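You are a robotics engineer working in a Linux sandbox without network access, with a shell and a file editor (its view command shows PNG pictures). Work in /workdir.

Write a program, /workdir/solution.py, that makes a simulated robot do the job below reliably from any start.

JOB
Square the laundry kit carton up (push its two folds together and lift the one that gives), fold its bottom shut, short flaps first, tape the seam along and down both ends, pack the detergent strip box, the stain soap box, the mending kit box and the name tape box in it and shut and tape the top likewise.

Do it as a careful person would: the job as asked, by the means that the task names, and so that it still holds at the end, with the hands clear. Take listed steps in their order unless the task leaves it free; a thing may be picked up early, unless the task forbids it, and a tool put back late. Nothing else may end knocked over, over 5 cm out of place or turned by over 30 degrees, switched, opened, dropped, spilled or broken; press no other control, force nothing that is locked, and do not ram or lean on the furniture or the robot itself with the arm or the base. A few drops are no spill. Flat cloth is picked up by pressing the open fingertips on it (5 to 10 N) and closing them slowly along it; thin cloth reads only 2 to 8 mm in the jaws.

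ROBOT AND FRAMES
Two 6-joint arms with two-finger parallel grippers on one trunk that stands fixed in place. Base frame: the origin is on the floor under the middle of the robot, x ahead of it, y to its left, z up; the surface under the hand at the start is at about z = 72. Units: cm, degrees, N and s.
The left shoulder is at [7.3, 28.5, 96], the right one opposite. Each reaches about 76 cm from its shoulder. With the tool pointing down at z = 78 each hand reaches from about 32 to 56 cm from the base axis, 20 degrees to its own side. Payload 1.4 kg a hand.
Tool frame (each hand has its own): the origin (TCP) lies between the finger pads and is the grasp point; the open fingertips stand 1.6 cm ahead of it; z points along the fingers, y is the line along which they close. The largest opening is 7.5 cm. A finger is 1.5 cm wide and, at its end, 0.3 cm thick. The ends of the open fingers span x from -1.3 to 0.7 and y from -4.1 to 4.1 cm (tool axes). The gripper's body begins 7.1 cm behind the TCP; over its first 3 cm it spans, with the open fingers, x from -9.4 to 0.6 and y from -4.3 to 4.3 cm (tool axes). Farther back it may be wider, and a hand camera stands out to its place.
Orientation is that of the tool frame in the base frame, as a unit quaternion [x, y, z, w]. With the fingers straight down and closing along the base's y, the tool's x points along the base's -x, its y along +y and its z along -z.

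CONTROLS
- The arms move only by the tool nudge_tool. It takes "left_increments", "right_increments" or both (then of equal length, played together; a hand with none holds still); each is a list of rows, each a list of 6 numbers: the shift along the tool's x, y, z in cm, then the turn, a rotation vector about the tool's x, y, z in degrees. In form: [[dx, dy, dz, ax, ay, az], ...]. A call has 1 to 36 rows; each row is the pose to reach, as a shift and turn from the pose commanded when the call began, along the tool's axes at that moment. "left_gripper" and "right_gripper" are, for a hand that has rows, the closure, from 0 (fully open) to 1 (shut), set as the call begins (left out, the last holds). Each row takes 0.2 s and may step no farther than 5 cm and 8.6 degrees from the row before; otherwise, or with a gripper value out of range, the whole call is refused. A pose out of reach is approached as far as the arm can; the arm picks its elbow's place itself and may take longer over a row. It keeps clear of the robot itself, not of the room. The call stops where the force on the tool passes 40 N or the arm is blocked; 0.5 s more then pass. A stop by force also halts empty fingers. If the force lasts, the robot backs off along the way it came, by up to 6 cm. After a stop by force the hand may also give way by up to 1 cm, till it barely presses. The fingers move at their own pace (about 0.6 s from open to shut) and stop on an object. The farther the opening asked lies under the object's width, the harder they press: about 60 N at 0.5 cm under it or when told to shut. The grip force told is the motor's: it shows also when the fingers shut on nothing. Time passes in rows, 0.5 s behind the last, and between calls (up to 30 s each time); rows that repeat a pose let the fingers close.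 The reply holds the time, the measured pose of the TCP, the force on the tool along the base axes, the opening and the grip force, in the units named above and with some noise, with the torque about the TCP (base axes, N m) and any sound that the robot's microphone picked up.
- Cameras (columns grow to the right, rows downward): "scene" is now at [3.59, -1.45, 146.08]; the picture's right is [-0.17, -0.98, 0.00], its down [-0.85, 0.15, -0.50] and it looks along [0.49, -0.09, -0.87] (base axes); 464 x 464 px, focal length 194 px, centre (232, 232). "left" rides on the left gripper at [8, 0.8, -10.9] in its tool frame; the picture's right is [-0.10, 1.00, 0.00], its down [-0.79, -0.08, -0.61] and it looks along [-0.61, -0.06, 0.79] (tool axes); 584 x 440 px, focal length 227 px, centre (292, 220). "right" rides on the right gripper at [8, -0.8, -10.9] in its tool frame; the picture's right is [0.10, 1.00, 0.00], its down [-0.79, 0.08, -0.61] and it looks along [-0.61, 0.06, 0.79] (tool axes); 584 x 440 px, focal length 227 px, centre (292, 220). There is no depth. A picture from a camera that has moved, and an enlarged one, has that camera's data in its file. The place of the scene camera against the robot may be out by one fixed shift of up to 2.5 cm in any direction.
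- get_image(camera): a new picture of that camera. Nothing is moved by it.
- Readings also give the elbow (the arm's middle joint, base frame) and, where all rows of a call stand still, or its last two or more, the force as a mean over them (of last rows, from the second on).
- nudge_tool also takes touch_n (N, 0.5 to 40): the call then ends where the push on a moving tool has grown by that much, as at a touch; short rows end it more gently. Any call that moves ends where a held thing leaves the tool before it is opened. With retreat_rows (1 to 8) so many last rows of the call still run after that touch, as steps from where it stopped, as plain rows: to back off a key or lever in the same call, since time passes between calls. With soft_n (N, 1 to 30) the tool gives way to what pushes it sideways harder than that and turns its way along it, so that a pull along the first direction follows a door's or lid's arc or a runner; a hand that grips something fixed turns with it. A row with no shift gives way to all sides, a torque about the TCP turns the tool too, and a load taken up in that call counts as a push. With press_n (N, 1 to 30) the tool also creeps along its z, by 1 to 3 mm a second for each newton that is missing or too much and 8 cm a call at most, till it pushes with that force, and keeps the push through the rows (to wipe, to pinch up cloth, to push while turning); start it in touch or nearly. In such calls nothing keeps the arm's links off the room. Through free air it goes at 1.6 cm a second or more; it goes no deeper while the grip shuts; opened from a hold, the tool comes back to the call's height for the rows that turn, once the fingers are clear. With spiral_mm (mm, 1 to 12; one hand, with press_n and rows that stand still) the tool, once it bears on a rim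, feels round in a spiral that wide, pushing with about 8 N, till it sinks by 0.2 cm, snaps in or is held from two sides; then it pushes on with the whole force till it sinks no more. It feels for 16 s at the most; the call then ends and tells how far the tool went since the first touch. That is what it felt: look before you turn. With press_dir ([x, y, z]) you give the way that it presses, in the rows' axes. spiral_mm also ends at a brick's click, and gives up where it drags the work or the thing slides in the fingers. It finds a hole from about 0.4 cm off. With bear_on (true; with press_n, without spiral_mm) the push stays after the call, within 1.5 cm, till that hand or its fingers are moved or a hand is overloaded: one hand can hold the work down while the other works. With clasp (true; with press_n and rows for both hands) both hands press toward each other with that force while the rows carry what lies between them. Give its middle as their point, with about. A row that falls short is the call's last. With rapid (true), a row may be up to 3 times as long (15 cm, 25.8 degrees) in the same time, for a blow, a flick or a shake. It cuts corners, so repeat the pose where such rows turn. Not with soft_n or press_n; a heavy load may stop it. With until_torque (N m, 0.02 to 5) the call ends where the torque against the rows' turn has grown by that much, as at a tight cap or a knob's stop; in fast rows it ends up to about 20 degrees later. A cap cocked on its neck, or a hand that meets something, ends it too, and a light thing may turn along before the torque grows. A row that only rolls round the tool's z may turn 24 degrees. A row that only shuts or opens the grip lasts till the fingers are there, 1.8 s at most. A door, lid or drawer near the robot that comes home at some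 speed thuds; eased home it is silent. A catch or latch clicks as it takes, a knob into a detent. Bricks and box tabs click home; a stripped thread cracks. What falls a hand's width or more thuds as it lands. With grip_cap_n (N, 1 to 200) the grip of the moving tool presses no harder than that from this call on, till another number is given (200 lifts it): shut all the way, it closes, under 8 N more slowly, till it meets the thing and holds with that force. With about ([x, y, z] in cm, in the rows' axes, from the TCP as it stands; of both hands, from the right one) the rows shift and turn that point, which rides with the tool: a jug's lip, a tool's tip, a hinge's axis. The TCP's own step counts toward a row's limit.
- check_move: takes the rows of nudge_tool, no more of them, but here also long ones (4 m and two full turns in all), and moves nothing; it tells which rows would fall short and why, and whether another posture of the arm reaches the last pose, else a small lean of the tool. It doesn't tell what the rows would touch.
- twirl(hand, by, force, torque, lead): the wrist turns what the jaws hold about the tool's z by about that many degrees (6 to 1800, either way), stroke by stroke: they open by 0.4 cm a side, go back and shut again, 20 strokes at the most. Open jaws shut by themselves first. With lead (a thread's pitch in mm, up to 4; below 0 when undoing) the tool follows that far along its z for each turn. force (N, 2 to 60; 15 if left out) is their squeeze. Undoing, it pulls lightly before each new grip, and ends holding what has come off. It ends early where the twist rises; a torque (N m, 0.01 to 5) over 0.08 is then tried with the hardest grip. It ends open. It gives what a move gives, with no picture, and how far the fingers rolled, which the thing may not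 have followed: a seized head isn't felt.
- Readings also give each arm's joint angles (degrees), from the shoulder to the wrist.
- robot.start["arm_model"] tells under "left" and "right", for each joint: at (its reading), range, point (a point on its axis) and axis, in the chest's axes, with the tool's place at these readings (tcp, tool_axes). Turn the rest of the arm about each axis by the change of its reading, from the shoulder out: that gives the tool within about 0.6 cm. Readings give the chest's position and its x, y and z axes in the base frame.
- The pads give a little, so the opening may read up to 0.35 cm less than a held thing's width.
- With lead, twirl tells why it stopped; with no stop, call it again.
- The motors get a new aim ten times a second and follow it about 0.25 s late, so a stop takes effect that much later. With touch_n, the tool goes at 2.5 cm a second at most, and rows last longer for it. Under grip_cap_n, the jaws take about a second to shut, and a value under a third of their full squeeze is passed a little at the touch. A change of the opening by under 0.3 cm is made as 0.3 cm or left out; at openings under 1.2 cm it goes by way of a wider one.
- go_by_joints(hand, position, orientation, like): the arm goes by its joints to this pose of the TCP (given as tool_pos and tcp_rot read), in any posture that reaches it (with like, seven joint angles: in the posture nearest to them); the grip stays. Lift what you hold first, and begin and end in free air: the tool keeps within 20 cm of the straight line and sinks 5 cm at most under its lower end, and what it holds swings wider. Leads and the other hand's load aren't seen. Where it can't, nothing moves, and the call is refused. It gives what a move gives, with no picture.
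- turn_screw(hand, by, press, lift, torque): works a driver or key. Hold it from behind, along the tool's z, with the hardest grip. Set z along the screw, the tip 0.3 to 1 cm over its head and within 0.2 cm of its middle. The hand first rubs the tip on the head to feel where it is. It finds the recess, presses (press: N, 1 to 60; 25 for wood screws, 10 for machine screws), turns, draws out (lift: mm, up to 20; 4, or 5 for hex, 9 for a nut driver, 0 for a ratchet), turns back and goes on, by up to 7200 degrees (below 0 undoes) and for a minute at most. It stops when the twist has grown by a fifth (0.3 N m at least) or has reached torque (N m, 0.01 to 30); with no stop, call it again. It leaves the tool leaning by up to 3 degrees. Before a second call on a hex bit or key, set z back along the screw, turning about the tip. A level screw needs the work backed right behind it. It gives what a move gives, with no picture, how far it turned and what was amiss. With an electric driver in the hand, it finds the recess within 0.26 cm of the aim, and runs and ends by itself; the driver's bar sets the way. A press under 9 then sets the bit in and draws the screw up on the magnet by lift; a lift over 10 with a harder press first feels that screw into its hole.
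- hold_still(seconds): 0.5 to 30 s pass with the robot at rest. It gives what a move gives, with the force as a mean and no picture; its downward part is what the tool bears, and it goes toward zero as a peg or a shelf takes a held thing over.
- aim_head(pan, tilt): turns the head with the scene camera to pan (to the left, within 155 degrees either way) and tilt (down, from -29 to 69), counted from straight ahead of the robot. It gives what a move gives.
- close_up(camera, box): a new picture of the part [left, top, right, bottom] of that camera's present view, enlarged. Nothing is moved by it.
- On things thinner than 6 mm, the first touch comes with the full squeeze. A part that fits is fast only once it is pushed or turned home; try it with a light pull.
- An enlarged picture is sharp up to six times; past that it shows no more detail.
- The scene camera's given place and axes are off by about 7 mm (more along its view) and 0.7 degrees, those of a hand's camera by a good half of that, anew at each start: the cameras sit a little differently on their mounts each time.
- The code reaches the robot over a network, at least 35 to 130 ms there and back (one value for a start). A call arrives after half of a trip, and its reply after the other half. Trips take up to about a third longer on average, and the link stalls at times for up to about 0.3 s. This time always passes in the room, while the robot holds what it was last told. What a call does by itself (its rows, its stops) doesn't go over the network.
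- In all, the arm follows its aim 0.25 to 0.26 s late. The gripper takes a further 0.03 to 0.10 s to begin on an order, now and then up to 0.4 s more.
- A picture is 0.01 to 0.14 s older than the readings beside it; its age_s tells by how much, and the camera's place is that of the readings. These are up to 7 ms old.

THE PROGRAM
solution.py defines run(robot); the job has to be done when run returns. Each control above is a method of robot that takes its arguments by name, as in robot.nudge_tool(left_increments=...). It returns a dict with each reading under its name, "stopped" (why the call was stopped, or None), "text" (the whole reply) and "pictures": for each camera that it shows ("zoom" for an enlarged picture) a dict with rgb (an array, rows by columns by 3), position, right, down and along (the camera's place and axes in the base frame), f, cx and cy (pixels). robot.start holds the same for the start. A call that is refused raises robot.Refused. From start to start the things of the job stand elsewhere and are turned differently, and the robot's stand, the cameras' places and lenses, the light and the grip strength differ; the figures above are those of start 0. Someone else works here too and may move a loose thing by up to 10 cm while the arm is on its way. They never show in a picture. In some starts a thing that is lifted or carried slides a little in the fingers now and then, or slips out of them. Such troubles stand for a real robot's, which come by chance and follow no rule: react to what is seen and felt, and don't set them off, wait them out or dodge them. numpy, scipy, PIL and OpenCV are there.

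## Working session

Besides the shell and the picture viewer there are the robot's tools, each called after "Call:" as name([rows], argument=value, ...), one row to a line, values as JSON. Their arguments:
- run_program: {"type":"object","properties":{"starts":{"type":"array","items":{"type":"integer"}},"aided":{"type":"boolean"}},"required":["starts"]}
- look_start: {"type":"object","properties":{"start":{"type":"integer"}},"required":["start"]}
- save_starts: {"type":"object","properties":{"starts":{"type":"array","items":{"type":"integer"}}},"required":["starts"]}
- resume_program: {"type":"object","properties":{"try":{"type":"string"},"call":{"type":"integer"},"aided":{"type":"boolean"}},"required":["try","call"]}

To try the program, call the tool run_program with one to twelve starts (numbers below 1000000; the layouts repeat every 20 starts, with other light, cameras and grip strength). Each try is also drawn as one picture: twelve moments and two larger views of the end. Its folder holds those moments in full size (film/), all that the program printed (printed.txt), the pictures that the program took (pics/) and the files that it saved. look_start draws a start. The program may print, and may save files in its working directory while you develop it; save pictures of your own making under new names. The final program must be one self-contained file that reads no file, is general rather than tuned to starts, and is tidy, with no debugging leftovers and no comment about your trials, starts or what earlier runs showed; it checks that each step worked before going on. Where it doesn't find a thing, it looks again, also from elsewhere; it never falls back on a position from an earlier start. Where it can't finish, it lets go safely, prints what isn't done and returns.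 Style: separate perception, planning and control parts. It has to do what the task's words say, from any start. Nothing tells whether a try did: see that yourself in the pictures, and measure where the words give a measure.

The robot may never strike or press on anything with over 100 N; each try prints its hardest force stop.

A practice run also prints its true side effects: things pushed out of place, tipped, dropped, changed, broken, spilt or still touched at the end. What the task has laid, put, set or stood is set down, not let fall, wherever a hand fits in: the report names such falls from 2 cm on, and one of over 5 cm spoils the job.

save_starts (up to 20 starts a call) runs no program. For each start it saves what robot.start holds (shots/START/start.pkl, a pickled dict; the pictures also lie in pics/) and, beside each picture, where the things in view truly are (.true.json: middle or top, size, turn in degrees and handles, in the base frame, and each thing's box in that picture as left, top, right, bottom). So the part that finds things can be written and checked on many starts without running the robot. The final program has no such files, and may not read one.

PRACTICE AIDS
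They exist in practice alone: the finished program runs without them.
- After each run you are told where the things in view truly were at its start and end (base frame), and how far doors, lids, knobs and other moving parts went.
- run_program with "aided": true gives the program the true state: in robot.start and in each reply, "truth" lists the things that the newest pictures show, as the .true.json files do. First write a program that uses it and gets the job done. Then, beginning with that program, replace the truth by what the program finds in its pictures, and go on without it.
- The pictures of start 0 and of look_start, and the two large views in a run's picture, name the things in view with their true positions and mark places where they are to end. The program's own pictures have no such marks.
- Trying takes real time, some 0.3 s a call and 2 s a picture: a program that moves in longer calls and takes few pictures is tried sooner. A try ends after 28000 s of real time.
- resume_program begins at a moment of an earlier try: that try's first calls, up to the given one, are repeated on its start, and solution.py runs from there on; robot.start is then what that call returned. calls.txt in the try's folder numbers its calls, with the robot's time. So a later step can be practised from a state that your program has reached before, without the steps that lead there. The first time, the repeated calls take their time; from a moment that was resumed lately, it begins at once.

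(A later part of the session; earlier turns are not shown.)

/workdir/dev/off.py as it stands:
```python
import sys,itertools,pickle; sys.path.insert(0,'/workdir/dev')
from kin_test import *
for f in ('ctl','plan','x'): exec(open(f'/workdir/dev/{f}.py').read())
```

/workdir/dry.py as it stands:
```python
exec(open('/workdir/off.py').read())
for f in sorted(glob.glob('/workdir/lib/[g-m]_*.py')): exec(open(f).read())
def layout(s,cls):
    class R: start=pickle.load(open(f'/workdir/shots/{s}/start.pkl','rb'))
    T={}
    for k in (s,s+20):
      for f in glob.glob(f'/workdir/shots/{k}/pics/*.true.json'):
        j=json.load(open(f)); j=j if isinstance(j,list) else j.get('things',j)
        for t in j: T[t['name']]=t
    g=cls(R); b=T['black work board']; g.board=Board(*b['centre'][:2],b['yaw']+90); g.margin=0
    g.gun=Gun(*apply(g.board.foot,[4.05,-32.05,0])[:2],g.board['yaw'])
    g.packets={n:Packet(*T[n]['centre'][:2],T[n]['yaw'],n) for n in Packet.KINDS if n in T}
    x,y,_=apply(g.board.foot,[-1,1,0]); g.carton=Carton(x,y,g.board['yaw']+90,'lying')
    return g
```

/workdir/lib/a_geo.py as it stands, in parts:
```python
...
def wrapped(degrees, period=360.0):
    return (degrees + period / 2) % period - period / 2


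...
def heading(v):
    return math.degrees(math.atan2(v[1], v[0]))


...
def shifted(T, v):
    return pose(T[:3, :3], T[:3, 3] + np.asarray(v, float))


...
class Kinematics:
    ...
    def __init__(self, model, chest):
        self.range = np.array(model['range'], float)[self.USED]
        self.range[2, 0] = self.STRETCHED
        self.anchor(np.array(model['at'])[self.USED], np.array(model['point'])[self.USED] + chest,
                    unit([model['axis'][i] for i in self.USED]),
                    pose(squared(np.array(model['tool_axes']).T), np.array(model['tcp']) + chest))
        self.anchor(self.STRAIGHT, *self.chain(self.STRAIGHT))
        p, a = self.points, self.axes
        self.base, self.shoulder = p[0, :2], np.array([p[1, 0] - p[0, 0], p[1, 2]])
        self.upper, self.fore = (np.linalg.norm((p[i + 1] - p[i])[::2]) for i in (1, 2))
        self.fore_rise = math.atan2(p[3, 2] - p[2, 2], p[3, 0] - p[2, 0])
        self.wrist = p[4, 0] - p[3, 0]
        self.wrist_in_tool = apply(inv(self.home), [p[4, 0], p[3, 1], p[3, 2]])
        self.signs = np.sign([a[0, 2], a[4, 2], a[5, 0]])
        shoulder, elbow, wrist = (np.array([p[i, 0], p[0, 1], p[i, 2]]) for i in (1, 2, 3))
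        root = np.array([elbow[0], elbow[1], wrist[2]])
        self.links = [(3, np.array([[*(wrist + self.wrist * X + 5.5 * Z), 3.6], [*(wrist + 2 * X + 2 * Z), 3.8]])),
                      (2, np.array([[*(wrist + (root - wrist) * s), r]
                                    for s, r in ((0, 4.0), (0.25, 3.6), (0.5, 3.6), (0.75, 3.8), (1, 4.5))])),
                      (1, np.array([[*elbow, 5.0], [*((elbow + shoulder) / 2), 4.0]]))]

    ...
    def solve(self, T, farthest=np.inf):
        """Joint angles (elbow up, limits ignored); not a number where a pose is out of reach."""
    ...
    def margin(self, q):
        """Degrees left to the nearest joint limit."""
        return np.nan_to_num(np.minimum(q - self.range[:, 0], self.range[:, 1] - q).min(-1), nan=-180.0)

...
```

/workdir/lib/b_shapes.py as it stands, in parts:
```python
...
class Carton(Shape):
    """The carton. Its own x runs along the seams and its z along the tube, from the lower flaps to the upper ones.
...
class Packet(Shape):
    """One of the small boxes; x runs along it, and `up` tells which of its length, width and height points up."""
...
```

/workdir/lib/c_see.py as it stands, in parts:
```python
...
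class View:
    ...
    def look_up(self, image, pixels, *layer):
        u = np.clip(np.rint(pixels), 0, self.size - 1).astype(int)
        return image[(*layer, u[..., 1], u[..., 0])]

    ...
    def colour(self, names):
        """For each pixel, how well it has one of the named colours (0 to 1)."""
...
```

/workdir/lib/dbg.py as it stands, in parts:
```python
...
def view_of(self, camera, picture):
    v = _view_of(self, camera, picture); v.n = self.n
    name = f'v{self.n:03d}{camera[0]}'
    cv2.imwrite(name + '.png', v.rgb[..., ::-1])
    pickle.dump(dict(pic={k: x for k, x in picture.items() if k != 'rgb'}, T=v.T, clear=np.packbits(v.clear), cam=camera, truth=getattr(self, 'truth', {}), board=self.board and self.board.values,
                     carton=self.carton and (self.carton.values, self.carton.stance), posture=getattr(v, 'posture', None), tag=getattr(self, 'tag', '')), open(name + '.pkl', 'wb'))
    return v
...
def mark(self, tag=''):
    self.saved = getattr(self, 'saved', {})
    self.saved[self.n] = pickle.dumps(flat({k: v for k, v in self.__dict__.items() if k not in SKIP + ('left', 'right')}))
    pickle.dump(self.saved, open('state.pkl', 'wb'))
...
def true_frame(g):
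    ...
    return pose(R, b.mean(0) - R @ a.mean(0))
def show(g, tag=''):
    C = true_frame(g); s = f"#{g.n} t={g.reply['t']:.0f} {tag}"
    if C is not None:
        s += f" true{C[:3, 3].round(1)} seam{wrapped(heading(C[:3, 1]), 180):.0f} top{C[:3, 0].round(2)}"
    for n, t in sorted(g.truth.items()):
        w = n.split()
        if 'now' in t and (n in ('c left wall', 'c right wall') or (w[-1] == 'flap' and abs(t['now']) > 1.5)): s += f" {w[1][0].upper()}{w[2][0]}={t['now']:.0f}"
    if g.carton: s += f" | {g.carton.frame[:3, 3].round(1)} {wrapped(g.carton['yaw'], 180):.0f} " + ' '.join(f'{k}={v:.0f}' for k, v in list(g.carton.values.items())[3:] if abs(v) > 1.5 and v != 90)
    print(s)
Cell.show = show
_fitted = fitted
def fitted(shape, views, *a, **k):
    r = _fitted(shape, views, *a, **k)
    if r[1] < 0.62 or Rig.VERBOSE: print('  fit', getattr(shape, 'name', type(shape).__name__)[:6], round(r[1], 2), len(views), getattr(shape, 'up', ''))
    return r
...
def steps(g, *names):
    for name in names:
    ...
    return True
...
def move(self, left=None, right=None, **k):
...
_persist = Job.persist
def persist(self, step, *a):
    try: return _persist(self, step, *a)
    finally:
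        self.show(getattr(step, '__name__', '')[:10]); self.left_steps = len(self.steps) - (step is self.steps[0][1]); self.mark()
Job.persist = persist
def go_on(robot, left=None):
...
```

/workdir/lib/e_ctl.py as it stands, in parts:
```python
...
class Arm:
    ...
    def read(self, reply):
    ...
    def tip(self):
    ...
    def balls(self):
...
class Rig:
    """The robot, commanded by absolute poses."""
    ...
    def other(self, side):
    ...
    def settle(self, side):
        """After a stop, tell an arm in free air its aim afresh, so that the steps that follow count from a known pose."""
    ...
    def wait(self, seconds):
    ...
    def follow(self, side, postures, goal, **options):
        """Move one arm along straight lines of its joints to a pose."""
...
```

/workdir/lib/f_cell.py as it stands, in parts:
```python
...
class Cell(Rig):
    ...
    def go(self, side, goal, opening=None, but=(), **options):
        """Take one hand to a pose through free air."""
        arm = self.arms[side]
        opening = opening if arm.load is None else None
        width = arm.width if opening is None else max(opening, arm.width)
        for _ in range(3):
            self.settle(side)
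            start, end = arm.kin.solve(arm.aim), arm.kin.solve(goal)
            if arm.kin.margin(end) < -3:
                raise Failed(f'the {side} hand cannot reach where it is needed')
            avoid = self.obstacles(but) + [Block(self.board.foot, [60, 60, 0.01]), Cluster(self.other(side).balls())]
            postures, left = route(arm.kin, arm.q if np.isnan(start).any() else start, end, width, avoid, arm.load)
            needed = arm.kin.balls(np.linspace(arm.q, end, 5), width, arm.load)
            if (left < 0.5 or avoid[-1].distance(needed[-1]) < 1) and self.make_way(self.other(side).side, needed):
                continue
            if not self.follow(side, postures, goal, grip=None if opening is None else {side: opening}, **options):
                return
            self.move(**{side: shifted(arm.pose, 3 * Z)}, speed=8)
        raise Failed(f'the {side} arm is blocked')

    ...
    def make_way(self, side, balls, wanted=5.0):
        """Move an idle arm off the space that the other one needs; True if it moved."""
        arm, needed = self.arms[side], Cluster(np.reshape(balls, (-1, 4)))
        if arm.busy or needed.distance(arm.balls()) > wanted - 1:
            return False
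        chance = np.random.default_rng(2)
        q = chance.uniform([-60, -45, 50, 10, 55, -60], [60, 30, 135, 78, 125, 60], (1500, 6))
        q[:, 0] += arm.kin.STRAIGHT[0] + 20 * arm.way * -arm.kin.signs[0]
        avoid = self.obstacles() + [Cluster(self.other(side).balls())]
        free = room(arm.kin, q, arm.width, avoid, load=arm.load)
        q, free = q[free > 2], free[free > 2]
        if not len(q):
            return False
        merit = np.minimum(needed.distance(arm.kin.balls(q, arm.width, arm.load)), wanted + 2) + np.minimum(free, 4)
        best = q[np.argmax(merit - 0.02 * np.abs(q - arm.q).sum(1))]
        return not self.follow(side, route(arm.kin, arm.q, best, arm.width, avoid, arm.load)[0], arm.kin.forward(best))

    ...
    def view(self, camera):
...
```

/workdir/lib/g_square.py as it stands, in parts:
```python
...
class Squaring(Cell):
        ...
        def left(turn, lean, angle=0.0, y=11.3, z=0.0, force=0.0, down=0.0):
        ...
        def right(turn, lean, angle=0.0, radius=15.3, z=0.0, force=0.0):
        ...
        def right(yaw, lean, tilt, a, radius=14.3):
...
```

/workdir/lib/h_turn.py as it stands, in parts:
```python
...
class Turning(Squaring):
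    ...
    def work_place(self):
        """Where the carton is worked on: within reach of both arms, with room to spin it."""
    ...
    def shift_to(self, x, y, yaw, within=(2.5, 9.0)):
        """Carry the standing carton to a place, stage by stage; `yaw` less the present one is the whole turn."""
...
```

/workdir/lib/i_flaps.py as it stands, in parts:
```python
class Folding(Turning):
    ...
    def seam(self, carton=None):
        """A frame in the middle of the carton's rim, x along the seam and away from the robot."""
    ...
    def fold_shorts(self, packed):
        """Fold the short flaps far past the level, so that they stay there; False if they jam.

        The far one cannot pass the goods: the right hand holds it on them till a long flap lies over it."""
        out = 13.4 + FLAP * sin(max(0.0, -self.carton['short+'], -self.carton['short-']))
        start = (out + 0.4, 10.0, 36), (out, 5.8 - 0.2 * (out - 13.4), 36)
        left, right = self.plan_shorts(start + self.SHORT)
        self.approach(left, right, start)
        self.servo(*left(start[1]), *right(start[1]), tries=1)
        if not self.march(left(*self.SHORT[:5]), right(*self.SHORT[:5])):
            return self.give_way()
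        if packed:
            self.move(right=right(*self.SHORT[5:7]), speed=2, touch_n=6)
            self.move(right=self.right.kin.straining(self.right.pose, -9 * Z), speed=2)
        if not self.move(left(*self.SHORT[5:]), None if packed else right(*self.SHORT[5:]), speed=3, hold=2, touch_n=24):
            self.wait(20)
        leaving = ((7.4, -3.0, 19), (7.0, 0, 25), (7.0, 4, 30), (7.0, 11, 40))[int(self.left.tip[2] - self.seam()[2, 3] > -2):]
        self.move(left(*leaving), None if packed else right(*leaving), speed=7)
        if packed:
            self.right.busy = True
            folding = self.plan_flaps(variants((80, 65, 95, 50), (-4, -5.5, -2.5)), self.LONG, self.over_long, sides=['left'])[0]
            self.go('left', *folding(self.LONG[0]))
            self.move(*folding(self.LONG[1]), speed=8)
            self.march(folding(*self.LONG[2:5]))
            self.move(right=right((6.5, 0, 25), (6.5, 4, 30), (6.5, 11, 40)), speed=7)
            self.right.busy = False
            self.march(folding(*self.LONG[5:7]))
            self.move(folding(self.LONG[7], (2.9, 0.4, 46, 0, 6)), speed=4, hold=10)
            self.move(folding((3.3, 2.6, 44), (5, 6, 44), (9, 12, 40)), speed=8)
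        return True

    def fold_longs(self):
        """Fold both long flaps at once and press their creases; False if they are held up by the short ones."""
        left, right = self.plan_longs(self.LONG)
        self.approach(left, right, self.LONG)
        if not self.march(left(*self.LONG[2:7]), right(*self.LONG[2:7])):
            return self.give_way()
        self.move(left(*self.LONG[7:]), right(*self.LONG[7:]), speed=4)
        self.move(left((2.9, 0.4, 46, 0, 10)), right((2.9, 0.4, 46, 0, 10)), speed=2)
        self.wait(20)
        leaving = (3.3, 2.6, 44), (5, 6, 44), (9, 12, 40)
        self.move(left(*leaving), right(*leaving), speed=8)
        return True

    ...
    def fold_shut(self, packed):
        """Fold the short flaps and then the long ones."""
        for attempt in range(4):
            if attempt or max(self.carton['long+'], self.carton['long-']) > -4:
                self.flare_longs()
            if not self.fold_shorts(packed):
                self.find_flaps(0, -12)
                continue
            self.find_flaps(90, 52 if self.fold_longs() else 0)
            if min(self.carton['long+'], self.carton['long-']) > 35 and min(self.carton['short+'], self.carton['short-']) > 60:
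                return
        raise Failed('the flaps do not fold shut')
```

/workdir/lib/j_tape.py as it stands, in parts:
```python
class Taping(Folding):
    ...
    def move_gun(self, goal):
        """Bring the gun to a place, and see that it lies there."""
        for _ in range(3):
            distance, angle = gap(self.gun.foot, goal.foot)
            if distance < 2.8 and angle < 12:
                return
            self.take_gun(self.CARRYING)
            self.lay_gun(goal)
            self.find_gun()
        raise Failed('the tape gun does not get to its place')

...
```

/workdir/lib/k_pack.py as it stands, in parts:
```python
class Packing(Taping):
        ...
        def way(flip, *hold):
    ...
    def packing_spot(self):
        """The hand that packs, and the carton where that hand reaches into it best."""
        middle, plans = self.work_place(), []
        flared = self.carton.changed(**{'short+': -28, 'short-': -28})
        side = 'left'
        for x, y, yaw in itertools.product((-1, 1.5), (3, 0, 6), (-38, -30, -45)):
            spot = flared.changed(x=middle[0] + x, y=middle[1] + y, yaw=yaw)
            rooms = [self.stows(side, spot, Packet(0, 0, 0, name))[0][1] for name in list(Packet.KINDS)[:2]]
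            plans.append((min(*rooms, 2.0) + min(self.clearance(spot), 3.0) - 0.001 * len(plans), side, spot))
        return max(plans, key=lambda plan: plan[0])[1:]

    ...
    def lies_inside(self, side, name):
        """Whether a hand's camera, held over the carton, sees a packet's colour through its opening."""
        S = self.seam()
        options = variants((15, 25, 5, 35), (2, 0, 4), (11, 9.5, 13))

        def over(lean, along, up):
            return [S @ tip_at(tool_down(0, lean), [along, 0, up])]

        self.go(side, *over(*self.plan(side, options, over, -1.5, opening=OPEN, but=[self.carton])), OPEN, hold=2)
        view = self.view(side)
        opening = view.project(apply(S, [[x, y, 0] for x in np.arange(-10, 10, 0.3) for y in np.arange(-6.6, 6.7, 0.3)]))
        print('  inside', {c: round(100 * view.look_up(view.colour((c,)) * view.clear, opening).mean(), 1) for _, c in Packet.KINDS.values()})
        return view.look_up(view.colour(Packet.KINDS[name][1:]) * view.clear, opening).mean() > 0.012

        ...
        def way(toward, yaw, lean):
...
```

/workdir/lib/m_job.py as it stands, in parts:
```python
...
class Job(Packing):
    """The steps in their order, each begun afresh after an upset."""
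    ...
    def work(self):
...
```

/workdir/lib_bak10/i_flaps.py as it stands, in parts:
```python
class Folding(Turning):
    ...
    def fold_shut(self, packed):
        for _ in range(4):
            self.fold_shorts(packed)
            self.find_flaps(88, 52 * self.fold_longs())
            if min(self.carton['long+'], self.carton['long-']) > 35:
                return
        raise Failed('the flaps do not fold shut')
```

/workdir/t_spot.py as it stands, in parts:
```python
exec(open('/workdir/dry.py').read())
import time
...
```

Call:
resume_program(try="091_start37", call=471, aided=true)

```text
start 37: the program ran to its end; ended at 1021 s after 47 calls; force stops 0; side effects: none; picture: runs/093_start37/film.png
truly, at the start (base frame, cm): laundry kit carton middle [33.6, 5.5, 73.1], turned -89.0 degrees; detergent strip box middle [47.8, 25.0, 74.3], turned 145.0 degrees; laundry kit carton inside top [29.1, 5.4, 80.7], turned -89.0 degrees; stain soap box middle [36.9, 30.1, 74.4], turned -92.0 degrees; mending kit box middle [29.0, 27.9, 74.0], turned -86.0 degrees; name tape box middle [23.6, 39.0, 74.1], turned 78.0 degrees; laundry kit carton back bottom flap middle [25.0, -9.7, 74.0], turned to 0.0 degrees (shut 90.0, open 0.0); laundry kit carton front bottom flap middle [24.7, 5.3, 73.1], turned to 0.0 degrees (shut 90.0, open 0.0); laundry kit carton back wall middle [33.9, -9.5, 74.0], turned to 178.0 degrees (shut 90.0, open 0.0); black work board middle [34.8, -3.0, 72.4], turned -89.0 degrees; laundry kit carton left bottom flap middle [25.0, 8.8, 73.7], turned to 0.0 degrees (shut 90.0, open 0.0); laundry kit carton left wall middle [33.5, 9.0, 73.7], turned to 2.0 degrees (shut 90.0, open 0.0); laundry kit carton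 back top flap middle [42.8, -9.3, 74.0], turned to 0.0 degrees (shut 90.0, open 0.0); laundry kit carton front top flap middle [42.4, 5.7, 73.1], turned to 0.0 degrees (shut 90.0, open 0.0); laundry kit carton left top flap middle [42.0, 9.2, 73.7], turned to 0.0 degrees (shut 90.0, open 0.0); red tape gun middle [35.9, -35.9, 75.8], turned 1.0 degrees
truly, at the end (base frame, cm): laundry kit carton middle [34.7, 2.6, 78.1], turned -19.0 degrees; detergent strip box middle [36.2, -2.8, 75.0], turned 158.0 degrees; laundry kit carton inside top [32.2, -4.6, 73.7], turned -19.0 degrees; stain soap box middle [33.1, -9.0, 75.0], turned -13.0 degrees; mending kit box middle [34.2, -2.9, 77.4], turned -19.0 degrees; name tape box middle [32.7, -8.7, 77.7], turned -18.0 degrees; laundry kit carton back top flap middle [28.6, -13.0, 86.8], turned to -21.0 degrees (shut 90.0, open 0.0); laundry kit carton front top flap middle [34.6, 2.5, 87.0], turned to 2.6 degrees (shut 90.0, open 0.0); laundry kit carton back wall middle [29.1, -11.7, 78.1], turned to 87.7 degrees (shut 90.0, open 0.0); laundry kit carton left top flap middle [24.8, -2.3, 82.2], turned to 98.8 degrees (shut 90.0, open 0.0); laundry kit carton right top flap middle [38.9, -6.8, 83.1], turned to 86.2 degrees (shut 90.0, open 0.0); laundry kit carton left wall middle [21.3, -0.9, 78.1], turned to 92.3 degrees (shut 90.0, open 0.0); laundry kit carton back bottom flap middle [30.3, -8.1, 73.1], turned to 90.0 degrees (shut 90.0, open 0.0); laundry kit carton right wall middle [42.5, -8.2, 78.1], turned to 92.3 degrees (shut 90.0, open 0.0); black work board middle [34.8, -3.0, 72.4], turned -89.0 degrees; laundry kit carton front bottom flap middle [33.4, -1.0, 73.1], turned to 90.0 degrees (shut 90.0, open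 0.0)
truly, parts that move: laundry kit carton back bottom flap turns from 90 (shut) to 0 (open) degrees: 0 at the start, 0 to 90.2 on the way, 90 at the end; laundry kit carton front bottom flap turns from 90 (shut) to 0 (open) degrees: 0 at the start, 0 to 90.2 on the way, 90 at the end; laundry kit carton back wall turns from 90 (shut) to 0 (open) degrees: 178 at the start, 87.7 to 178 on the way, 87.7 at the end; laundry kit carton left bottom flap turns from 90 (shut) to 0 (open) degrees: 0 at the start, 0 to 98.3 on the way, 98.3 at the end; laundry kit carton left wall turns from 90 (shut) to 0 (open) degrees: 2 at the start, 2 to 92.3 on the way, 92.3 at the end; laundry kit carton back top flap turns from 90 (shut) to 0 (open) degrees: 0 at the start, -42 to 5.9 on the way, -21 at the end; laundry kit carton front top flap turns from 90 (shut) to 0 (open) degrees: 0 at the start, -36.4 to 21.4 on the way, 2.6 at the end; laundry kit carton left top flap turns from 90 (shut) to 0 (open) degrees: 0 at the start, -31.4 to 163 on the way, 98.8 at the end
8,1.2,5.6 c=11.3,0.9,5.5 F=1,2,2 Lt=0 Rt=3 C=0.4,1.0/0  
#491 L p=-11.3,-0.8,5.2 c=-10.6,-0.7,5.2 F=-2,0,1 R p=11.2,1.0,5.4 c=10.7,0.5,5.2 F=2,1,2 Rt=7 C=0.4,1.0/0  
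#492 L p=-9.9,-0.6,4.8 c=-8.9,-0.4,4.7 F=-2,-1,-0 R p=9.9,0.6,4.9 c=9.1,-0.0,4.6 F=2,1,1 Lt=15 Rt=17 C=0.4,1.0/0  
#493 L p=-8.6,-0.3,4.0 c=-7.2,0.3,3.8 F=-4,-2,1 R p=8.8,0.4,4.1 c=7.4,-0.7,3.6 F=3,0,1 Lt=32 Rt=33 C=0.3,1.0/1  
#494 L p=-8.5,-0.1,3.9 c=-6.8,0.6,3.7 F=-2,-0,3 R p=8.5,0.2,4.0 c=6.9,-1.0,3.4 F=4,-1,2 Rt=36 C=0.3,1.0/1  
#495 L p=-7.2,-0.0,2.5 c=-5.3,0.7,2.3 F=-6,-2,4 R p=7.0,0.1,2.5 c=5.4,-1.2,1.9 F=4,0,4 Lt=56 Rt=62 C=0.3,1.0/1  
#496 L p=-5.9,0.2,0.8 c=-4.4,0.7,0.6 F=-4,-0,3 R p=5.7,-0.2,0.6 c=4.7,-1.4,0.2 F=1,0,3 Lt=81 Rt=88 C=0.3,1.0/1  
#497 L p=-5.8,0.2,0.8 c=-4.8,0.5,0.7 F=-4,0,3 R p=5.7,-0.3,0.7 c=5.3,-1.2,0.4 F=1,1,2 C=0.3,1.0/1  
#498 R p=6.4,-0.5,-2.0 c=6.6,-1.7,-1.7 F=-0,-1,2 Rt=118 C=0.3,1.0/0  STOP in row 11 (right hand): the force on the tool changed by as mu
#499 R p=6.2,-0.5,-2.4 c=6.1,-2.0,-3.0 F=-1,-4,18 C=0.3,1.0/0  
#500 L p=-9.8,2.2,-4.7 c=-12.1,2.9,-5.3 F=7,-1,7 Lt=163 C=0.3,1.0/1  
#502 L p=-7.7,-0.9,10.6 c=-7.0,-0.8,10.6 F=-0,-1,-0 Lt=99 C=0.2,1.2/0  
  plan plan_flaps left 3.8 (65, -4)
#503 L p=-4.7,11.8,11.1 c=-4.0,12.0,11.0 F=-2,-1,0 C=0.2,1.2/0  
#504 L p=-4.9,11.0,6.2 c=-4.0,11.3,6.3 F=1,-0,-0 C=0.2,1.2/0  
#505 L p=-4.2,9.3,6.0 c=-3.1,9.1,6.1 F=-3,2,3 Ft=-5 C=0.2,1.2/0  
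#506 L p=-3.7,7.4,5.4 c=-2.9,7.2,5.5 F=1,2,0 Ft=10 C=0.2,1.2/0  
#507 L p=-3.7,6.8,4.7 c=-3.2,5.7,5.0 F=1,5,2 Ft=16 C=0.2,1.2/0  
#508 L p=-3.8,6.2,4.9 c=-3.4,4.9,5.2 F=0,6,3 Ft=21 C=0.2,1.2/0  
#509 R p=6.5,1.2,10.2 c=6.5,0.8,10.6 F=0,1,-1 Ft=6 Rt=87 C=-0.4,-1.0/11  
#510 L p=-4.4,4.4,4.1 c=-3.4,4.3,4.3 F=1,2,-0 C=-0.6,-1.9/16  
#511 L p=-4.1,3.4,2.8 c=-3.1,3.3,3.0 F=-1,1,1 C=-0.7,-3.0/21  
#512 L p=-5.9,3.1,-0.4 c=-4.7,3.4,-0.5 F=1,-0,0 Ft=3 C=-0.7,-3.0/21  
#513 L p=-4.7,8.7,12.0 c=-4.0,9.0,12.0 F=-1,-1,-1 C=-0.8,-3.0/21  
#513 t=1019  true[31.9 -4.5 78.1] seam-20 top[-0. -0.  1.] Bb=90 Bt=-21 Fb=90 Ft=3 Lt=99 Rb=90 Rt=86 Rw=92 | [34.5 -2.7 78.1] -41 short+=-30 long+=-12 short-=-31 long-=-12
  pair 3.2 ((50, 0), (80, 2))
#515 L p=-0.8,11.8,10.9 c=0.0,12.0,11.0 F=-0,-0,0 R p=1.9,-11.9,11.1 c=2.0,-12.0,11.0 F=1,-0,-1 C=-0.8,-3.1/21  
  confirm carton 0.39 0.67 [ 4.  18.8] 3
FAILED the carton has been moved
#518 t=1021  true[31.9 -4.5 78.1] seam-20 top[ 0. -0.  1.] Bb=90 Bt=-21 Ft=3 Lb=98 Lt=99 Lw=92 Rb=90 Rt=86 Rw=92 | [31.  -4.5 78.1] -22 short+=-30 long+=-12 short-=-31 long-=-12
```

```bash
cd /workdir; python3 - <<'E'
p='lib/i_flaps.py'
s=open(p).read()
s=s.replace('''so that they stay there; False if they jam.

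        The far one cannot pass the goods: the right hand holds it on them till a long flap lies over it."""''','''so that they stay there; False if they jam.

        In the packed carton the far one goes only as far as the goods, and is held there for longer."""''')
a=s.index("        if packed:\n            self.move(right=right(*self.SHORT[5:7])"); b=s.index("    def fold_longs(self")
s=s[:a]+'''        if packed:
            self.move(right=right(*self.SHORT[5:7]), speed=2, touch_n=6)
            self.move(right=shifted(self.right.aim, -0.7 * Z), speed=2)
        if not self.move(left(*self.SHORT[5:]), None if packed else right(*self.SHORT[5:]), speed=3, hold=2, touch_n=24):
            for _ in range(1 + 2 * packed):
                self.wait(20)
        leaving = (7.4, -3.0, 19), (7.0, 0, 25), (7.0, 4, 30), (7.0, 11, 40)
        ways = [way(*[leaving[arm.tip[2] - self.seam()[2, 3] > -2.7]][:1], *leaving[1:]) for arm, way in ((self.left, left), (self.right, right))]
        self.move(*ways, speed=7)
        return True

'''+s[b:]
s=s.replace("way(*[leaving[arm.tip[2] - self.seam()[2, 3] > -2.7]][:1], *leaving[1:])","way(leaving[int(arm.tip[2] - self.seam()[2, 3] > -2.7)], *leaving[1:])")
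open(p,'w').write(s)
p='lib/dbg.py'
s=open(p).read()
a=s.index("def show(g"); b=s.index("Cell.show = show")
s=s[:a]+'''def show(g, tag=''):
    C = true_frame(g); s = f"#{g.n} {g.reply['t']:.0f}s {tag}"
    if C is not None: s += f" {C[0, 3]:.0f},{C[1, 3]:.0f},{C[2, 3]:.0f}/{wrapped(heading(C[:3, 1]), 180):.0f}"
    for n, t in sorted(g.truth.items()):
        w = n.split()
        if 'now' in t and (n == 'c left wall' or (w[-1] == 'flap' and abs(t['now']) > 1.5)):
            if abs(t['now'] - g.__dict__.setdefault('shown', {}).get(n, 0)) > 2.5: s += f" {w[1][0].upper()}{w[2][0]}={t['now']:.0f}"; g.shown[n] = t['now']
    if g.carton: s += f" | {g.carton['x']:.0f},{g.carton['y']:.0f}/{wrapped(g.carton['yaw'], 180):.0f} " + ','.join(f'{g.carton[k]:.0f}' for k in ('spread',) + Carton.UPPER)
    s += ' ' + ' '.join(sorted({w for h in g.heard for w in re.findall('rip|snap|thud|crack|click', h)})); g.heard = []
    print(s)
'''+s[b:]
s=s.replace("if r[1] < 0.62 or Rig.VERBOSE","if r[1] < 0.55 or Rig.VERBOSE")
s=s.replace("    try: return _persist(self, step, *a)\n    finally:\n","    n = self.n\n    try: return _persist(self, step, *a)\n    finally:\n      if self.n > max(n, getattr(self, 'last_shown', 0)) or step is self.steps[0][1]:\n")
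s=s.replace("        self.show(getattr(step, '__name__', '')[:10]); self.left_steps","        self.n > getattr(self, 'last_shown', 0) and self.show(getattr(step, '__name__', '')[:6]); self.last_shown = self.n; self.left_steps")
open(p,'w').write(s)
p='lib/k_pack.py'
s=open(p).read()
s=s.replace("print('  inside', {c: round(100 * view.look_up(view.colour((c,)) * view.clear, opening).mean(), 1) for _, c in Packet.KINDS.values()})","print('  inside', *[f'{100 * view.look_up(view.colour((c,)) * view.clear, opening).mean():.1f}' for _, c in Packet.KINDS.values()])")
s=s.replace("**{'short+': -28, 'short-': -28}","**dict(zip(Carton.UPPER, (-28, -15) * 2))")
open(p,'w').write(s)
E
cat > lib/x4.py <<'E'
def run(robot):
    Job(robot).work()
E
cat > mkj <<'E'
#!/bin/bash
cd /workdir; ./mk a_ b_ c_ d_ e_ f_ g_ h_ i_ j_ k_ m_ dbg ${1:-x4}
E
chmod +x mkj; ./mkj
```

```text
(no output)
```

Call:
run_program(starts=[21,24], aided=true)

```text
start 21: the program ran to its end; ended at 247 s after 142 calls; force stops 0; side effects: none; picture: runs/094_start21/film.png
truly, at the start (base frame, cm): laundry kit carton middle [29.7, -7.3, 73.1], turned -92.0 degrees; detergent strip box middle [41.5, 12.1, 74.3], turned -155.0 degrees; laundry kit carton inside top [25.2, -7.2, 80.7], turned -92.0 degrees; stain soap box middle [26.6, 25.6, 74.4], turned -90.0 degrees; mending kit box middle [29.8, 14.7, 74.0], turned -103.0 degrees; name tape box middle [19.8, 24.6, 74.1], turned 100.0 degrees; laundry kit carton left wall middle [29.8, -3.8, 73.7], turned to 2.0 degrees (shut 90.0, open 0.0); laundry kit carton left top flap middle [38.3, -4.1, 73.7], turned to 0.0 degrees (shut 90.0, open 0.0); laundry kit carton front top flap middle [38.6, -7.6, 73.1], turned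 to 0.0 degrees (shut 90.0, open 0.0); black work board middle [30.4, -15.9, 72.4], turned -92.0 degrees; laundry kit carton back wall middle [29.2, -22.3, 74.0], turned to 178.0 degrees (shut 90.0, open 0.0); laundry kit carton left bottom flap middle [21.3, -3.6, 73.7], turned to 0.0 degrees (shut 90.0, open 0.0); laundry kit carton front bottom flap middle [20.8, -7.1, 73.1], turned to 0.0 degrees (shut 90.0, open 0.0); laundry kit carton back top flap middle [38.1, -22.6, 74.0], turned to 0.0 degrees (shut 90.0, open 0.0); laundry kit carton back bottom flap middle [20.3, -22.0, 74.0], turned to 0.0 degrees (shut 90.0, open 0.0); carton leaflet middle [65.2, -17.9, 85.3], turned -86.0 degrees
truly, at the end (base frame, cm): laundry kit carton middle [32.5, -3.1, 85.5], turned -170.0 degrees; detergent strip box middle [41.6, 12.4, 74.3], turned -155.0 degrees; laundry kit carton inside top [33.9, -10.7, 90.0], turned -170.0 degrees; stain soap box middle [26.6, 25.6, 74.4], turned -90.0 degrees; mending kit box middle [29.8, 14.7, 74.0], turned -103.0 degrees; name tape box middle [19.8, 24.6, 74.1], turned 100.0 degrees; laundry kit carton right bottom flap middle [24.8, -12.5, 93.0], turned to 42.7 degrees (shut 90.0, open 0.0); laundry kit carton left bottom flap middle [41.7, -9.0, 93.1], turned to 42.0 degrees (shut 90.0, open 0.0); laundry kit carton right wall middle [22.2, -12.8, 85.5], turned to 84.9 degrees (shut 90.0, open 0.0); laundry kit carton back bottom flap middle [34.2, -19.5, 94.3], turned to -17.2 degrees (shut 90.0, open 0.0); laundry kit carton front bottom flap middle [32.2, -1.9, 94.2], turned to -18.6 degrees (shut 90.0, open 0.0); laundry kit carton left wall middle [44.2, -8.8, 85.5], turned to 84.9 degrees (shut 90.0, open 0.0); laundry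 kit carton back wall middle [33.9, -18.4, 85.5], turned to 95.1 degrees (shut 90.0, open 0.0); laundry kit carton right top flap middle [22.2, -12.8, 77.1], turned to -0.0 degrees (shut 90.0, open 0.0); laundry kit carton left top flap middle [44.2, -8.8, 77.1], turned to -0.0 degrees (shut 90.0, open 0.0); laundry kit carton back top flap middle [33.9, -18.4, 76.7], turned to -0.3 degrees (shut 90.0, open 0.0)
truly, parts that move: laundry kit carton left wall turns from 90 (shut) to 0 (open) degrees: 2 at the start, 2 to 134.6 on the way, 84.9 at the end; laundry kit carton left top flap turns from 90 (shut) to 0 (open) degrees: 0 at the start, 0 to 0 on the way, -0 at the end; laundry kit carton front top flap turns from 90 (shut) to 0 (open) degrees: 0 at the start, -1 to 1.7 on the way, 1.6 at the end; laundry kit carton back wall turns from 90 (shut) to 0 (open) degrees: 178 at the start, 45.4 to 178 on the way, 95.1 at the end; laundry kit carton left bottom flap turns from 90 (shut) to 0 (open) degrees: 0 at the start, 0 to 79.5 on the way, 42 at the end; laundry kit carton front bottom flap turns from 90 (shut) to 0 (open) degrees: 0 at the start, -38.2 to 0.8 on the way, -18.6 at the end; laundry kit carton back top flap turns from 90 (shut) to 0 (open) degrees: 0 at the start, -0.6 to 3.7 on the way, -0.3 at the end; laundry kit carton back bottom flap turns from 90 (shut) to 0 (open) degrees: 0 at the start, -37.8 to 0 on the way, -17.2 at the end
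#23 55s begin | 30,-14/89 2,0,0,0,0 
#51 118s square 38,-6,81/88 Lw=92 | 38,-6/88 91,0,0,0,0 
  stand right 2.1 [  3.  50.  -1.  44. -80.] -0.5
#67 157s stand 33,-11,86/12 Bb=-12 | 34,-11/13 89,0,0,0,0 
#81 L p=20.6,-14.1,101.1 c=20.6,-14.1,101.1 F=0,1,-1 Bb=-19 Fb=-19  STOP ow 6: the arm would meet the other arm; short by 0.8 cm and 0.
#83 L p=20.6,-14.1,101.1 c=20.6,-14.1,101.1 F=0,1,-1  STOP ow 1: the arm would meet the other arm; short by 1.4 cm and 0.
  confirm carton 0.73 0.77 [0.5 2. ] 3
  confirm carton 0.61 0.67 [1.1 2.3] 3
#129 R p=46.8,-7.5,101.3 c=46.8,-7.5,101.3 F=-0,-1,-1 Lb=42 Lw=85 Rb=43  STOP ow 8: the arm would meet the other arm; short by 0.4 cm and 1.
#131 R p=46.8,-7.5,102.8 c=46.8,-7.5,102.8 F=1,0,0 Lw=85  STOP ow 2: the arm would meet the other arm; short by 1.5 cm and 0.
#134 R p=46.8,-7.5,102.8 c=46.8,-7.5,102.8 F=1,-0,-0 Lw=85  STOP ow 1: the arm would meet the other arm; short by 2.9 cm and 3.
!! limit right [ 20.  35.  41.  83.  56. -70.]
#136 R p=46.8,-7.5,102.8 c=46.8,-7.5,102.8 F=1,-1,1 Lw=85  STOP ow 1: the arm would meet the other arm; short by 1.2 cm and 1.
#139 R p=46.8,-7.5,102.8 c=46.8,-7.5,102.8 F=-0,1,0 Lw=85  STOP ow 1: the arm would meet the other arm; short by 3.0 cm and 3.
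!! limit right [ 20.  35.  41.  83.  56. -70.]
#141 R p=46.7,-7.5,102.8 c=46.7,-7.5,102.8 F=-2,-0,0 Lw=85  STOP ow 1: the arm would meet the other arm; short by 1.1 cm and 1.
#141 246s <lambd 33,-11,86/9 Bb=-17 Fb=-19 Lb=42 Lw=85 Rb=43 | 34,-10/12 95,41,-12,44,-12 
Stopped: the right arm is blocked. Not done: fold the bottom shut; tape the bottom; turn the carton over; pack the four boxes; fold the top shut; tape the top; put the tape gun back.

start 24: the program ran to its end; ended at 220 s after 101 calls; force stops 0; side effects: none; picture: runs/094_start24/film.png
truly, at the start (base frame, cm): laundry kit carton middle [39.4, -11.1, 73.1], turned -87.0 degrees; detergent strip box middle [50.8, 8.8, 74.3], turned 100.0 degrees; laundry kit carton inside top [35.0, -11.3, 80.7], turned -87.0 degrees; stain soap box middle [48.2, 23.4, 74.4], turned -94.0 degrees; mending kit box middle [31.5, 13.5, 74.0], turned 153.0 degrees; name tape box middle [29.4, 22.9, 74.1], turned 175.0 degrees; laundry kit carton left bottom flap middle [30.8, -7.9, 73.7], turned to 0.0 degrees (shut 90.0, open 0.0); laundry kit carton front bottom flap middle [30.6, -11.5, 73.1], turned to 0.0 degrees (shut 90.0, open 0.0); laundry kit carton left wall middle [39.3, -7.6, 73.7], turned to 2.0 degrees (shut 90.0, open 0.0); laundry kit carton back bottom flap middle [31.2, -26.4, 74.0], turned to 0.0 degrees (shut 90.0, open 0.0); black work board middle [40.8, -19.5, 72.4], turned -87.0 degrees; laundry kit carton back wall middle [40.1, -26.0, 74.0], turned to 178.0 degrees (shut 90.0, open 0.0); laundry kit carton left top flap middle [47.8, -7.2, 73.7], turned to 0.0 degrees (shut 90.0, open 0.0); laundry kit carton front top flap middle [48.3, -10.7, 73.1], turned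 to 0.0 degrees (shut 90.0, open 0.0); laundry kit carton right wall middle [40.2, -29.6, 73.3], turned to 2.0 degrees (shut 90.0, open 0.0); laundry kit carton back top flap middle [49.0, -25.7, 74.0], turned to 0.0 degrees (shut 90.0, open 0.0)
truly, at the end (base frame, cm): laundry kit carton middle [34.3, -1.7, 85.5], turned -169.0 degrees; detergent strip box middle [50.8, 8.8, 74.3], turned 100.0 degrees; laundry kit carton inside top [35.8, -9.2, 90.0], turned -169.0 degrees; stain soap box middle [48.2, 23.4, 74.4], turned -94.0 degrees; laundry kit carton left bottom flap middle [47.0, -7.0, 94.0], turned to 0.0 degrees (shut 90.0, open 0.0); laundry kit carton right bottom flap middle [25.1, -11.4, 94.0], turned to -0.0 degrees (shut 90.0, open 0.0); laundry kit carton left wall middle [47.0, -7.0, 85.5], turned to 91.7 degrees (shut 90.0, open 0.0); laundry kit carton front bottom flap middle [34.1, -0.6, 94.3], turned to -17.0 degrees (shut 90.0, open 0.0); laundry kit carton back bottom flap middle [38.0, -18.0, 94.2], turned to -20.2 degrees (shut 90.0, open 0.0); laundry kit carton right wall middle [25.1, -11.4, 85.5], turned to 91.7 degrees (shut 90.0, open 0.0); laundry kit carton back wall middle [37.8, -16.7, 85.5], turned to 88.3 degrees (shut 90.0, open 0.0); laundry kit carton left top flap middle [47.0, -7.0, 77.1], turned to 0.0 degrees (shut 90.0, open 0.0); laundry kit carton right top flap middle [25.1, -11.4, 77.1], turned to 0.1 degrees (shut 90.0, open 0.0); laundry kit carton back top flap middle [37.8, -16.7, 76.7], turned to 0.4 degrees (shut 90.0, open 0.0); laundry kit carton front top flap middle [34.3, -1.8, 76.7], turned to 1.3 degrees (shut 90.0, open 0.0); carton leaflet middle [76.1, -16.2, 85.3], turned -82.0 degrees
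truly, parts that move: laundry kit carton left bottom flap turns from 90 (shut) to 0 (open) degrees: 0 at the start, 0 to 0 on the way, 0 at the end; laundry kit carton front bottom flap turns from 90 (shut) to 0 (open) degrees: 0 at the start, -34.9 to 0.5 on the way, -17 at the end; laundry kit carton left wall turns from 90 (shut) to 0 (open) degrees: 2 at the start, 2 to 134.9 on the way, 91.7 at the end; laundry kit carton back bottom flap turns from 90 (shut) to 0 (open) degrees: 0 at the start, -40.3 to 0 on the way, -20.2 at the end; laundry kit carton back wall turns from 90 (shut) to 0 (open) degrees: 178 at the start, 45.1 to 178 on the way, 88.3 at the end; laundry kit carton left top flap turns from 90 (shut) to 0 (open) degrees: 0 at the start, 0 to 0 on the way, 0 at the end; laundry kit carton front top flap turns from 90 (shut) to 0 (open) degrees: 0 at the start, 0 to 2.5 on the way, 1.3 at the end; laundry kit carton right wall turns from 90 (shut) to 0 (open) degrees: 2 at the start, 2 to 134.9 on the way, 91.7 at the end
#24 69s begin | 39,-19/-88 2,0,0,0,0 
#53 138s square 40,-17,81/-87 Lw=92 | 40,-18/-87 92,0,0,0,0 
  stand right 1.5 [ -3.  50.  -1.  44. -80.] 1.8
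  fit carton 0.33 3 
  fit carton 0.43 3 
#71 182s stand 37,-9,86/16 Bb=-10 Lw=101 | 38,-9/12 90,0,0,0,0 
  pair 0.9 ((60, 0), (72, 7))
#84 L p=27.1,-11.1,100.2 c=27.1,-11.1,100.2 F=0,-1,0 R p=49.1,-8.2,101.0 c=49.1,-8.2,101.0 F=2,0,1 Bb=-20 Fb=-17  STOP in row 10 (left hand): the arm was blocked (arm near the other
#89 L p=27.2,-11.2,100.8 c=27.2,-11.2,100.8 F=-0,1,-1  STOP ow 1: the arm would meet the other arm; short by 1.1 cm and 3.
#93 L p=26.3,-11.6,103.1 c=26.3,-11.6,103.1 F=-0,-1,1  STOP ow 1: the arm would meet the other arm; short by 0.3 cm and 1.
#95 L p=26.3,-11.6,105.2 c=26.3,-11.6,105.2 F=-1,1,-1  STOP ow 2: the arm would meet the other arm; short by 0.9 cm and 0.
#98 L p=26.0,-11.9,104.3 c=26.0,-11.9,104.3 F=0,1,0  STOP ow 1: the arm would meet the other arm; short by 0.7 cm and 1.
#100 L p=26.0,-12.0,104.9 c=26.0,-12.0,104.9 F=1,0,-0  STOP ow 1: the arm would meet the other arm; short by 1.0 cm and 0.
#100 220s <lambd 36,-9,86/12 Bb=-20 Fb=-17 Lw=92 | 38,-9/12 90,0,-12,0,-12 
Stopped: the left arm is blocked. Not done: fold the bottom shut; tape the bottom; turn the carton over; pack the four boxes; fold the top shut; tape the top; put the tape gun back.
```

```bash
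cd /workdir; cat > t_az.py <<'E'
exec(open('/workdir/dry.py').read())
def near(g,ql,qr):
    a,b=g.left.kin.balls(ql),g.right.kin.balls(qr)
    d=np.linalg.norm(a[:,None,:3]-b[None,:,:3],axis=-1)-a[:,None,3]-b[None,:,3]
    i,j=np.unravel_index(d.argmin(),d.shape); return round(d.min(),1),int(i),int(j)
for s,xy in ((1,(34,-11)),(4,(38,-9))):
  g=layout(s,Job)
  for az in (12,0,-12,-25,-38,-50):
    g.carton=Carton(*xy,az,'stilts'); out=f'{s} az{az}'
    for nm,plan,st in (('sh',g.plan_shorts,((13.8,10,36),(13.4,5.8,36))+g.SHORT),('lg',g.plan_longs,g.LONG),('sp',g.plan_longs,g.SPLAY)):
      try:
        l,r=plan(st); st=[x[:3] for x in st]; ql,qr=g.left.kin.solve(np.array(l(*st))),g.right.kin.solve(np.array(r(*st)))
        out+=f'  {nm} {min(near(g,a,b) for a,b in zip(ql,qr))} m={min(g.left.kin.margin(ql).min(),g.right.kin.margin(qr).min()):.0f}'
        if az==12 and nm=='sh': print(ql[0].round(),qr[0].round(),near(g,ql[0],qr[0]))
      except Failed as e: out+=f'  {nm} fail'
    print(out.replace('np.float64',''))
E
python3 t_az.py; python3 sh.py 094_start24 3 430 079 080 081; ls runs/094_start24/film
```

```text
[72. 18. 81. 46. 89. -1.] [ 20.  33.  57.  74.  56. -74.] (np.float64(3.8), 11, 30)
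1 az12  sh ((1.8), 23, 25) m=14  lg ((3.7), 11, 10) m=21  sp ((5.2), 11, 10) m=23
1 az0  sh ((3.4), 23, 25) m=11  lg ((4.1), 11, 10) m=19  sp ((5.5), 11, 10) m=20
1 az-12  sh ((3.2), 23, 25) m=22  lg ((4.1), 11, 10) m=21  sp ((5.5), 11, 10) m=30
1 az-25  sh ((2.9), 23, 19) m=31  lg ((4.1), 11, 10) m=21  sp ((5.7), 11, 10) m=21
1 az-38  sh ((3.0), 23, 16) m=19  lg ((3.7), 11, 10) m=19  sp ((5.4), 11, 10) m=20
1 az-50  sh ((3.2), 23, 23) m=17  lg fail  sp ((5.1), 11, 10) m=22
[ 70.  18.  80.  48. 103.  18.] [ 22.  38.  49.  67.  60. -58.] (np.float64(3.2), 17, 30)
4 az12  sh ((1.4), 23, 26) m=12  lg ((3.7), 11, 10) m=24  sp ((5.5), 11, 10) m=25
4 az0  sh ((1.7), 23, 25) m=10  lg ((4.1), 11, 10) m=22  sp ((5.8), 11, 10) m=23
4 az-12  sh ((3.1), 23, 19) m=10  lg ((4.1), 11, 10) m=21  sp ((5.5), 11, 10) m=27
4 az-25  sh ((3.0), 23, 19) m=27  lg ((3.7), 11, 10) m=26  sp ((5.2), 11, 10) m=27
4 az-38  sh ((2.8), 23, 16) m=13  lg ((3.7), 11, 10) m=12  sp ((4.9), 11, 10) m=23
4 az-50  sh ((3.4), 23, 23) m=10  lg fail  sp ((5.1), 11, 10) m=10
00_0s.png
01_17s.png
02_40s.png
03_56s.png
04_70s.png
05_87s.png
06_106s.png
07_127s.png
08_145s.png
09_169s.png
10_203s.png
11_220s.pngTraceback (most recent call last):
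  File "/workdir/sh.py", line 7, in <module>
    h=max(i.shape[0] for i in ims); M=np.zeros((h*((len(ims)+cols-1)//cols),w*cols,3),np.uint8)
ValueError: max() iterable argument is empty
```

```bash
cd /workdir; cat > ed.py <<'E'
def sub(p,a,b,n=1):
    p='/workdir/lib/'+p if '/' not in p else p
    import glob; p=glob.glob(p+'*')[0]
    s=open(p).read(); assert s.count(a)>=1,(p,a); open(p,'w').write(s.replace(a,b) if n==0 else s.replace(a,b,n))
def cut(p,a,b,new):
    import glob; p=glob.glob('/workdir/lib/'+p+'*')[0]
    s=open(p).read(); i=s.index(a); j=s.index(b,i) if b else len(s); open(p,'w').write(s[:i]+new+s[j:])
E
python3 - <<'E'
from ed import *
sub('a_',"((0, 4.0), (0.25, 3.6), (0.5, 3.6), (0.75, 3.8), (1, 4.5))","((0, 4.0), (0.25, 4.6), (0.5, 5.4), (0.75, 6.0), (1, 6.8))")
sub('a_',"[[*elbow, 5.0], [*((elbow + shoulder) / 2), 4.0]]","[[*elbow, 7.2], [*((elbow + shoulder) / 2), 5.5]]")
sub('f_',"""            if not self.follow(side, postures, goal, grip=None if opening is None else {side: opening}, **options):
                return
            self.move(**{side: shifted(arm.pose, 3 * Z)}, speed=8)
""","""            why = self.follow(side, postures, goal, grip=None if opening is None else {side: opening}, **options)
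            if not why:
                return
            if 'other' not in why or not self.make_way(self.other(side).side, needed, 10):
                self.move(**{side: shifted(arm.pose, 3 * Z)}, speed=8)
""")
sub('f_',"        for _ in range(3):\n            self.settle(side)","        for _ in range(4):\n            self.settle(side)")
sub('f_',"        chance = np.random.default_rng(2)\n","        self.settle(side)\n        chance = np.random.default_rng(2)\n")
sub('i_',"""        for attempt in range(4):
            if attempt or""","""        place = self.work_place()
        for attempt in range(4):
            self.shift_to(*place, self.carton['yaw'] + wrapped(-26 - self.carton['yaw'], 180), (5, 14))
            if attempt or""")
sub('k_',"(-38, -30, -45))","(-32, -38, -26))")
E
cat > lib/x3.py <<'E'
def run(robot):
    g=go_on(robot,7); p=g.work_place()
    g.shift_to(*p, g.carton['yaw'] + wrapped(-26 - g.carton['yaw'], 180)); g.show(); g.mark()
    Rig.VERBOSE=True; g.ref=g.seam(); g.body=2
    steps(g,g.flare_longs,lambda: g.fold_shorts(False))
    g.view('scene')
E
./mkj x3; python3 t_az.py | cut -c1-100 | grep -v "^\["
```

```text
1 az12  sh ((1.8), 11, 30) m=14  lg ((3.7), 11, 10) m=21  sp ((5.2), 11, 10) m=23
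1 az0  sh ((2.6), 23, 26) m=11  lg ((4.1), 11, 10) m=19  sp ((5.5), 11, 10) m=20
1 az-12  sh ((3.2), 23, 25) m=22  lg ((4.1), 11, 10) m=21  sp ((5.5), 11, 10) m=30
1 az-25  sh ((2.9), 23, 19) m=31  lg ((4.1), 11, 10) m=21  sp ((5.7), 11, 10) m=21
1 az-38  sh ((3.0), 23, 16) m=19  lg ((3.7), 11, 10) m=19  sp ((5.4), 11, 10) m=20
1 az-50  sh ((3.2), 23, 23) m=17  lg fail  sp ((5.1), 11, 10) m=22
4 az12  sh ((1.1), 23, 26) m=12  lg ((3.7), 11, 10) m=24  sp ((5.7), 11, 10) m=25
4 az0  sh ((1.7), 23, 25) m=10  lg ((4.1), 11, 10) m=16  sp ((5.8), 11, 10) m=23
4 az-12  sh ((3.1), 23, 19) m=10  lg ((4.1), 11, 10) m=15  sp ((5.7), 11, 10) m=22
4 az-25  sh ((3.0), 23, 19) m=27  lg ((3.7), 11, 10) m=24  sp ((5.2), 11, 10) m=27
4 az-38  sh ((2.8), 23, 16) m=13  lg ((3.7), 11, 10) m=12  sp ((4.9), 11, 10) m=23
4 az-50  sh ((3.4), 23, 23) m=10  lg fail  sp ((5.1), 11, 10) m=10
```

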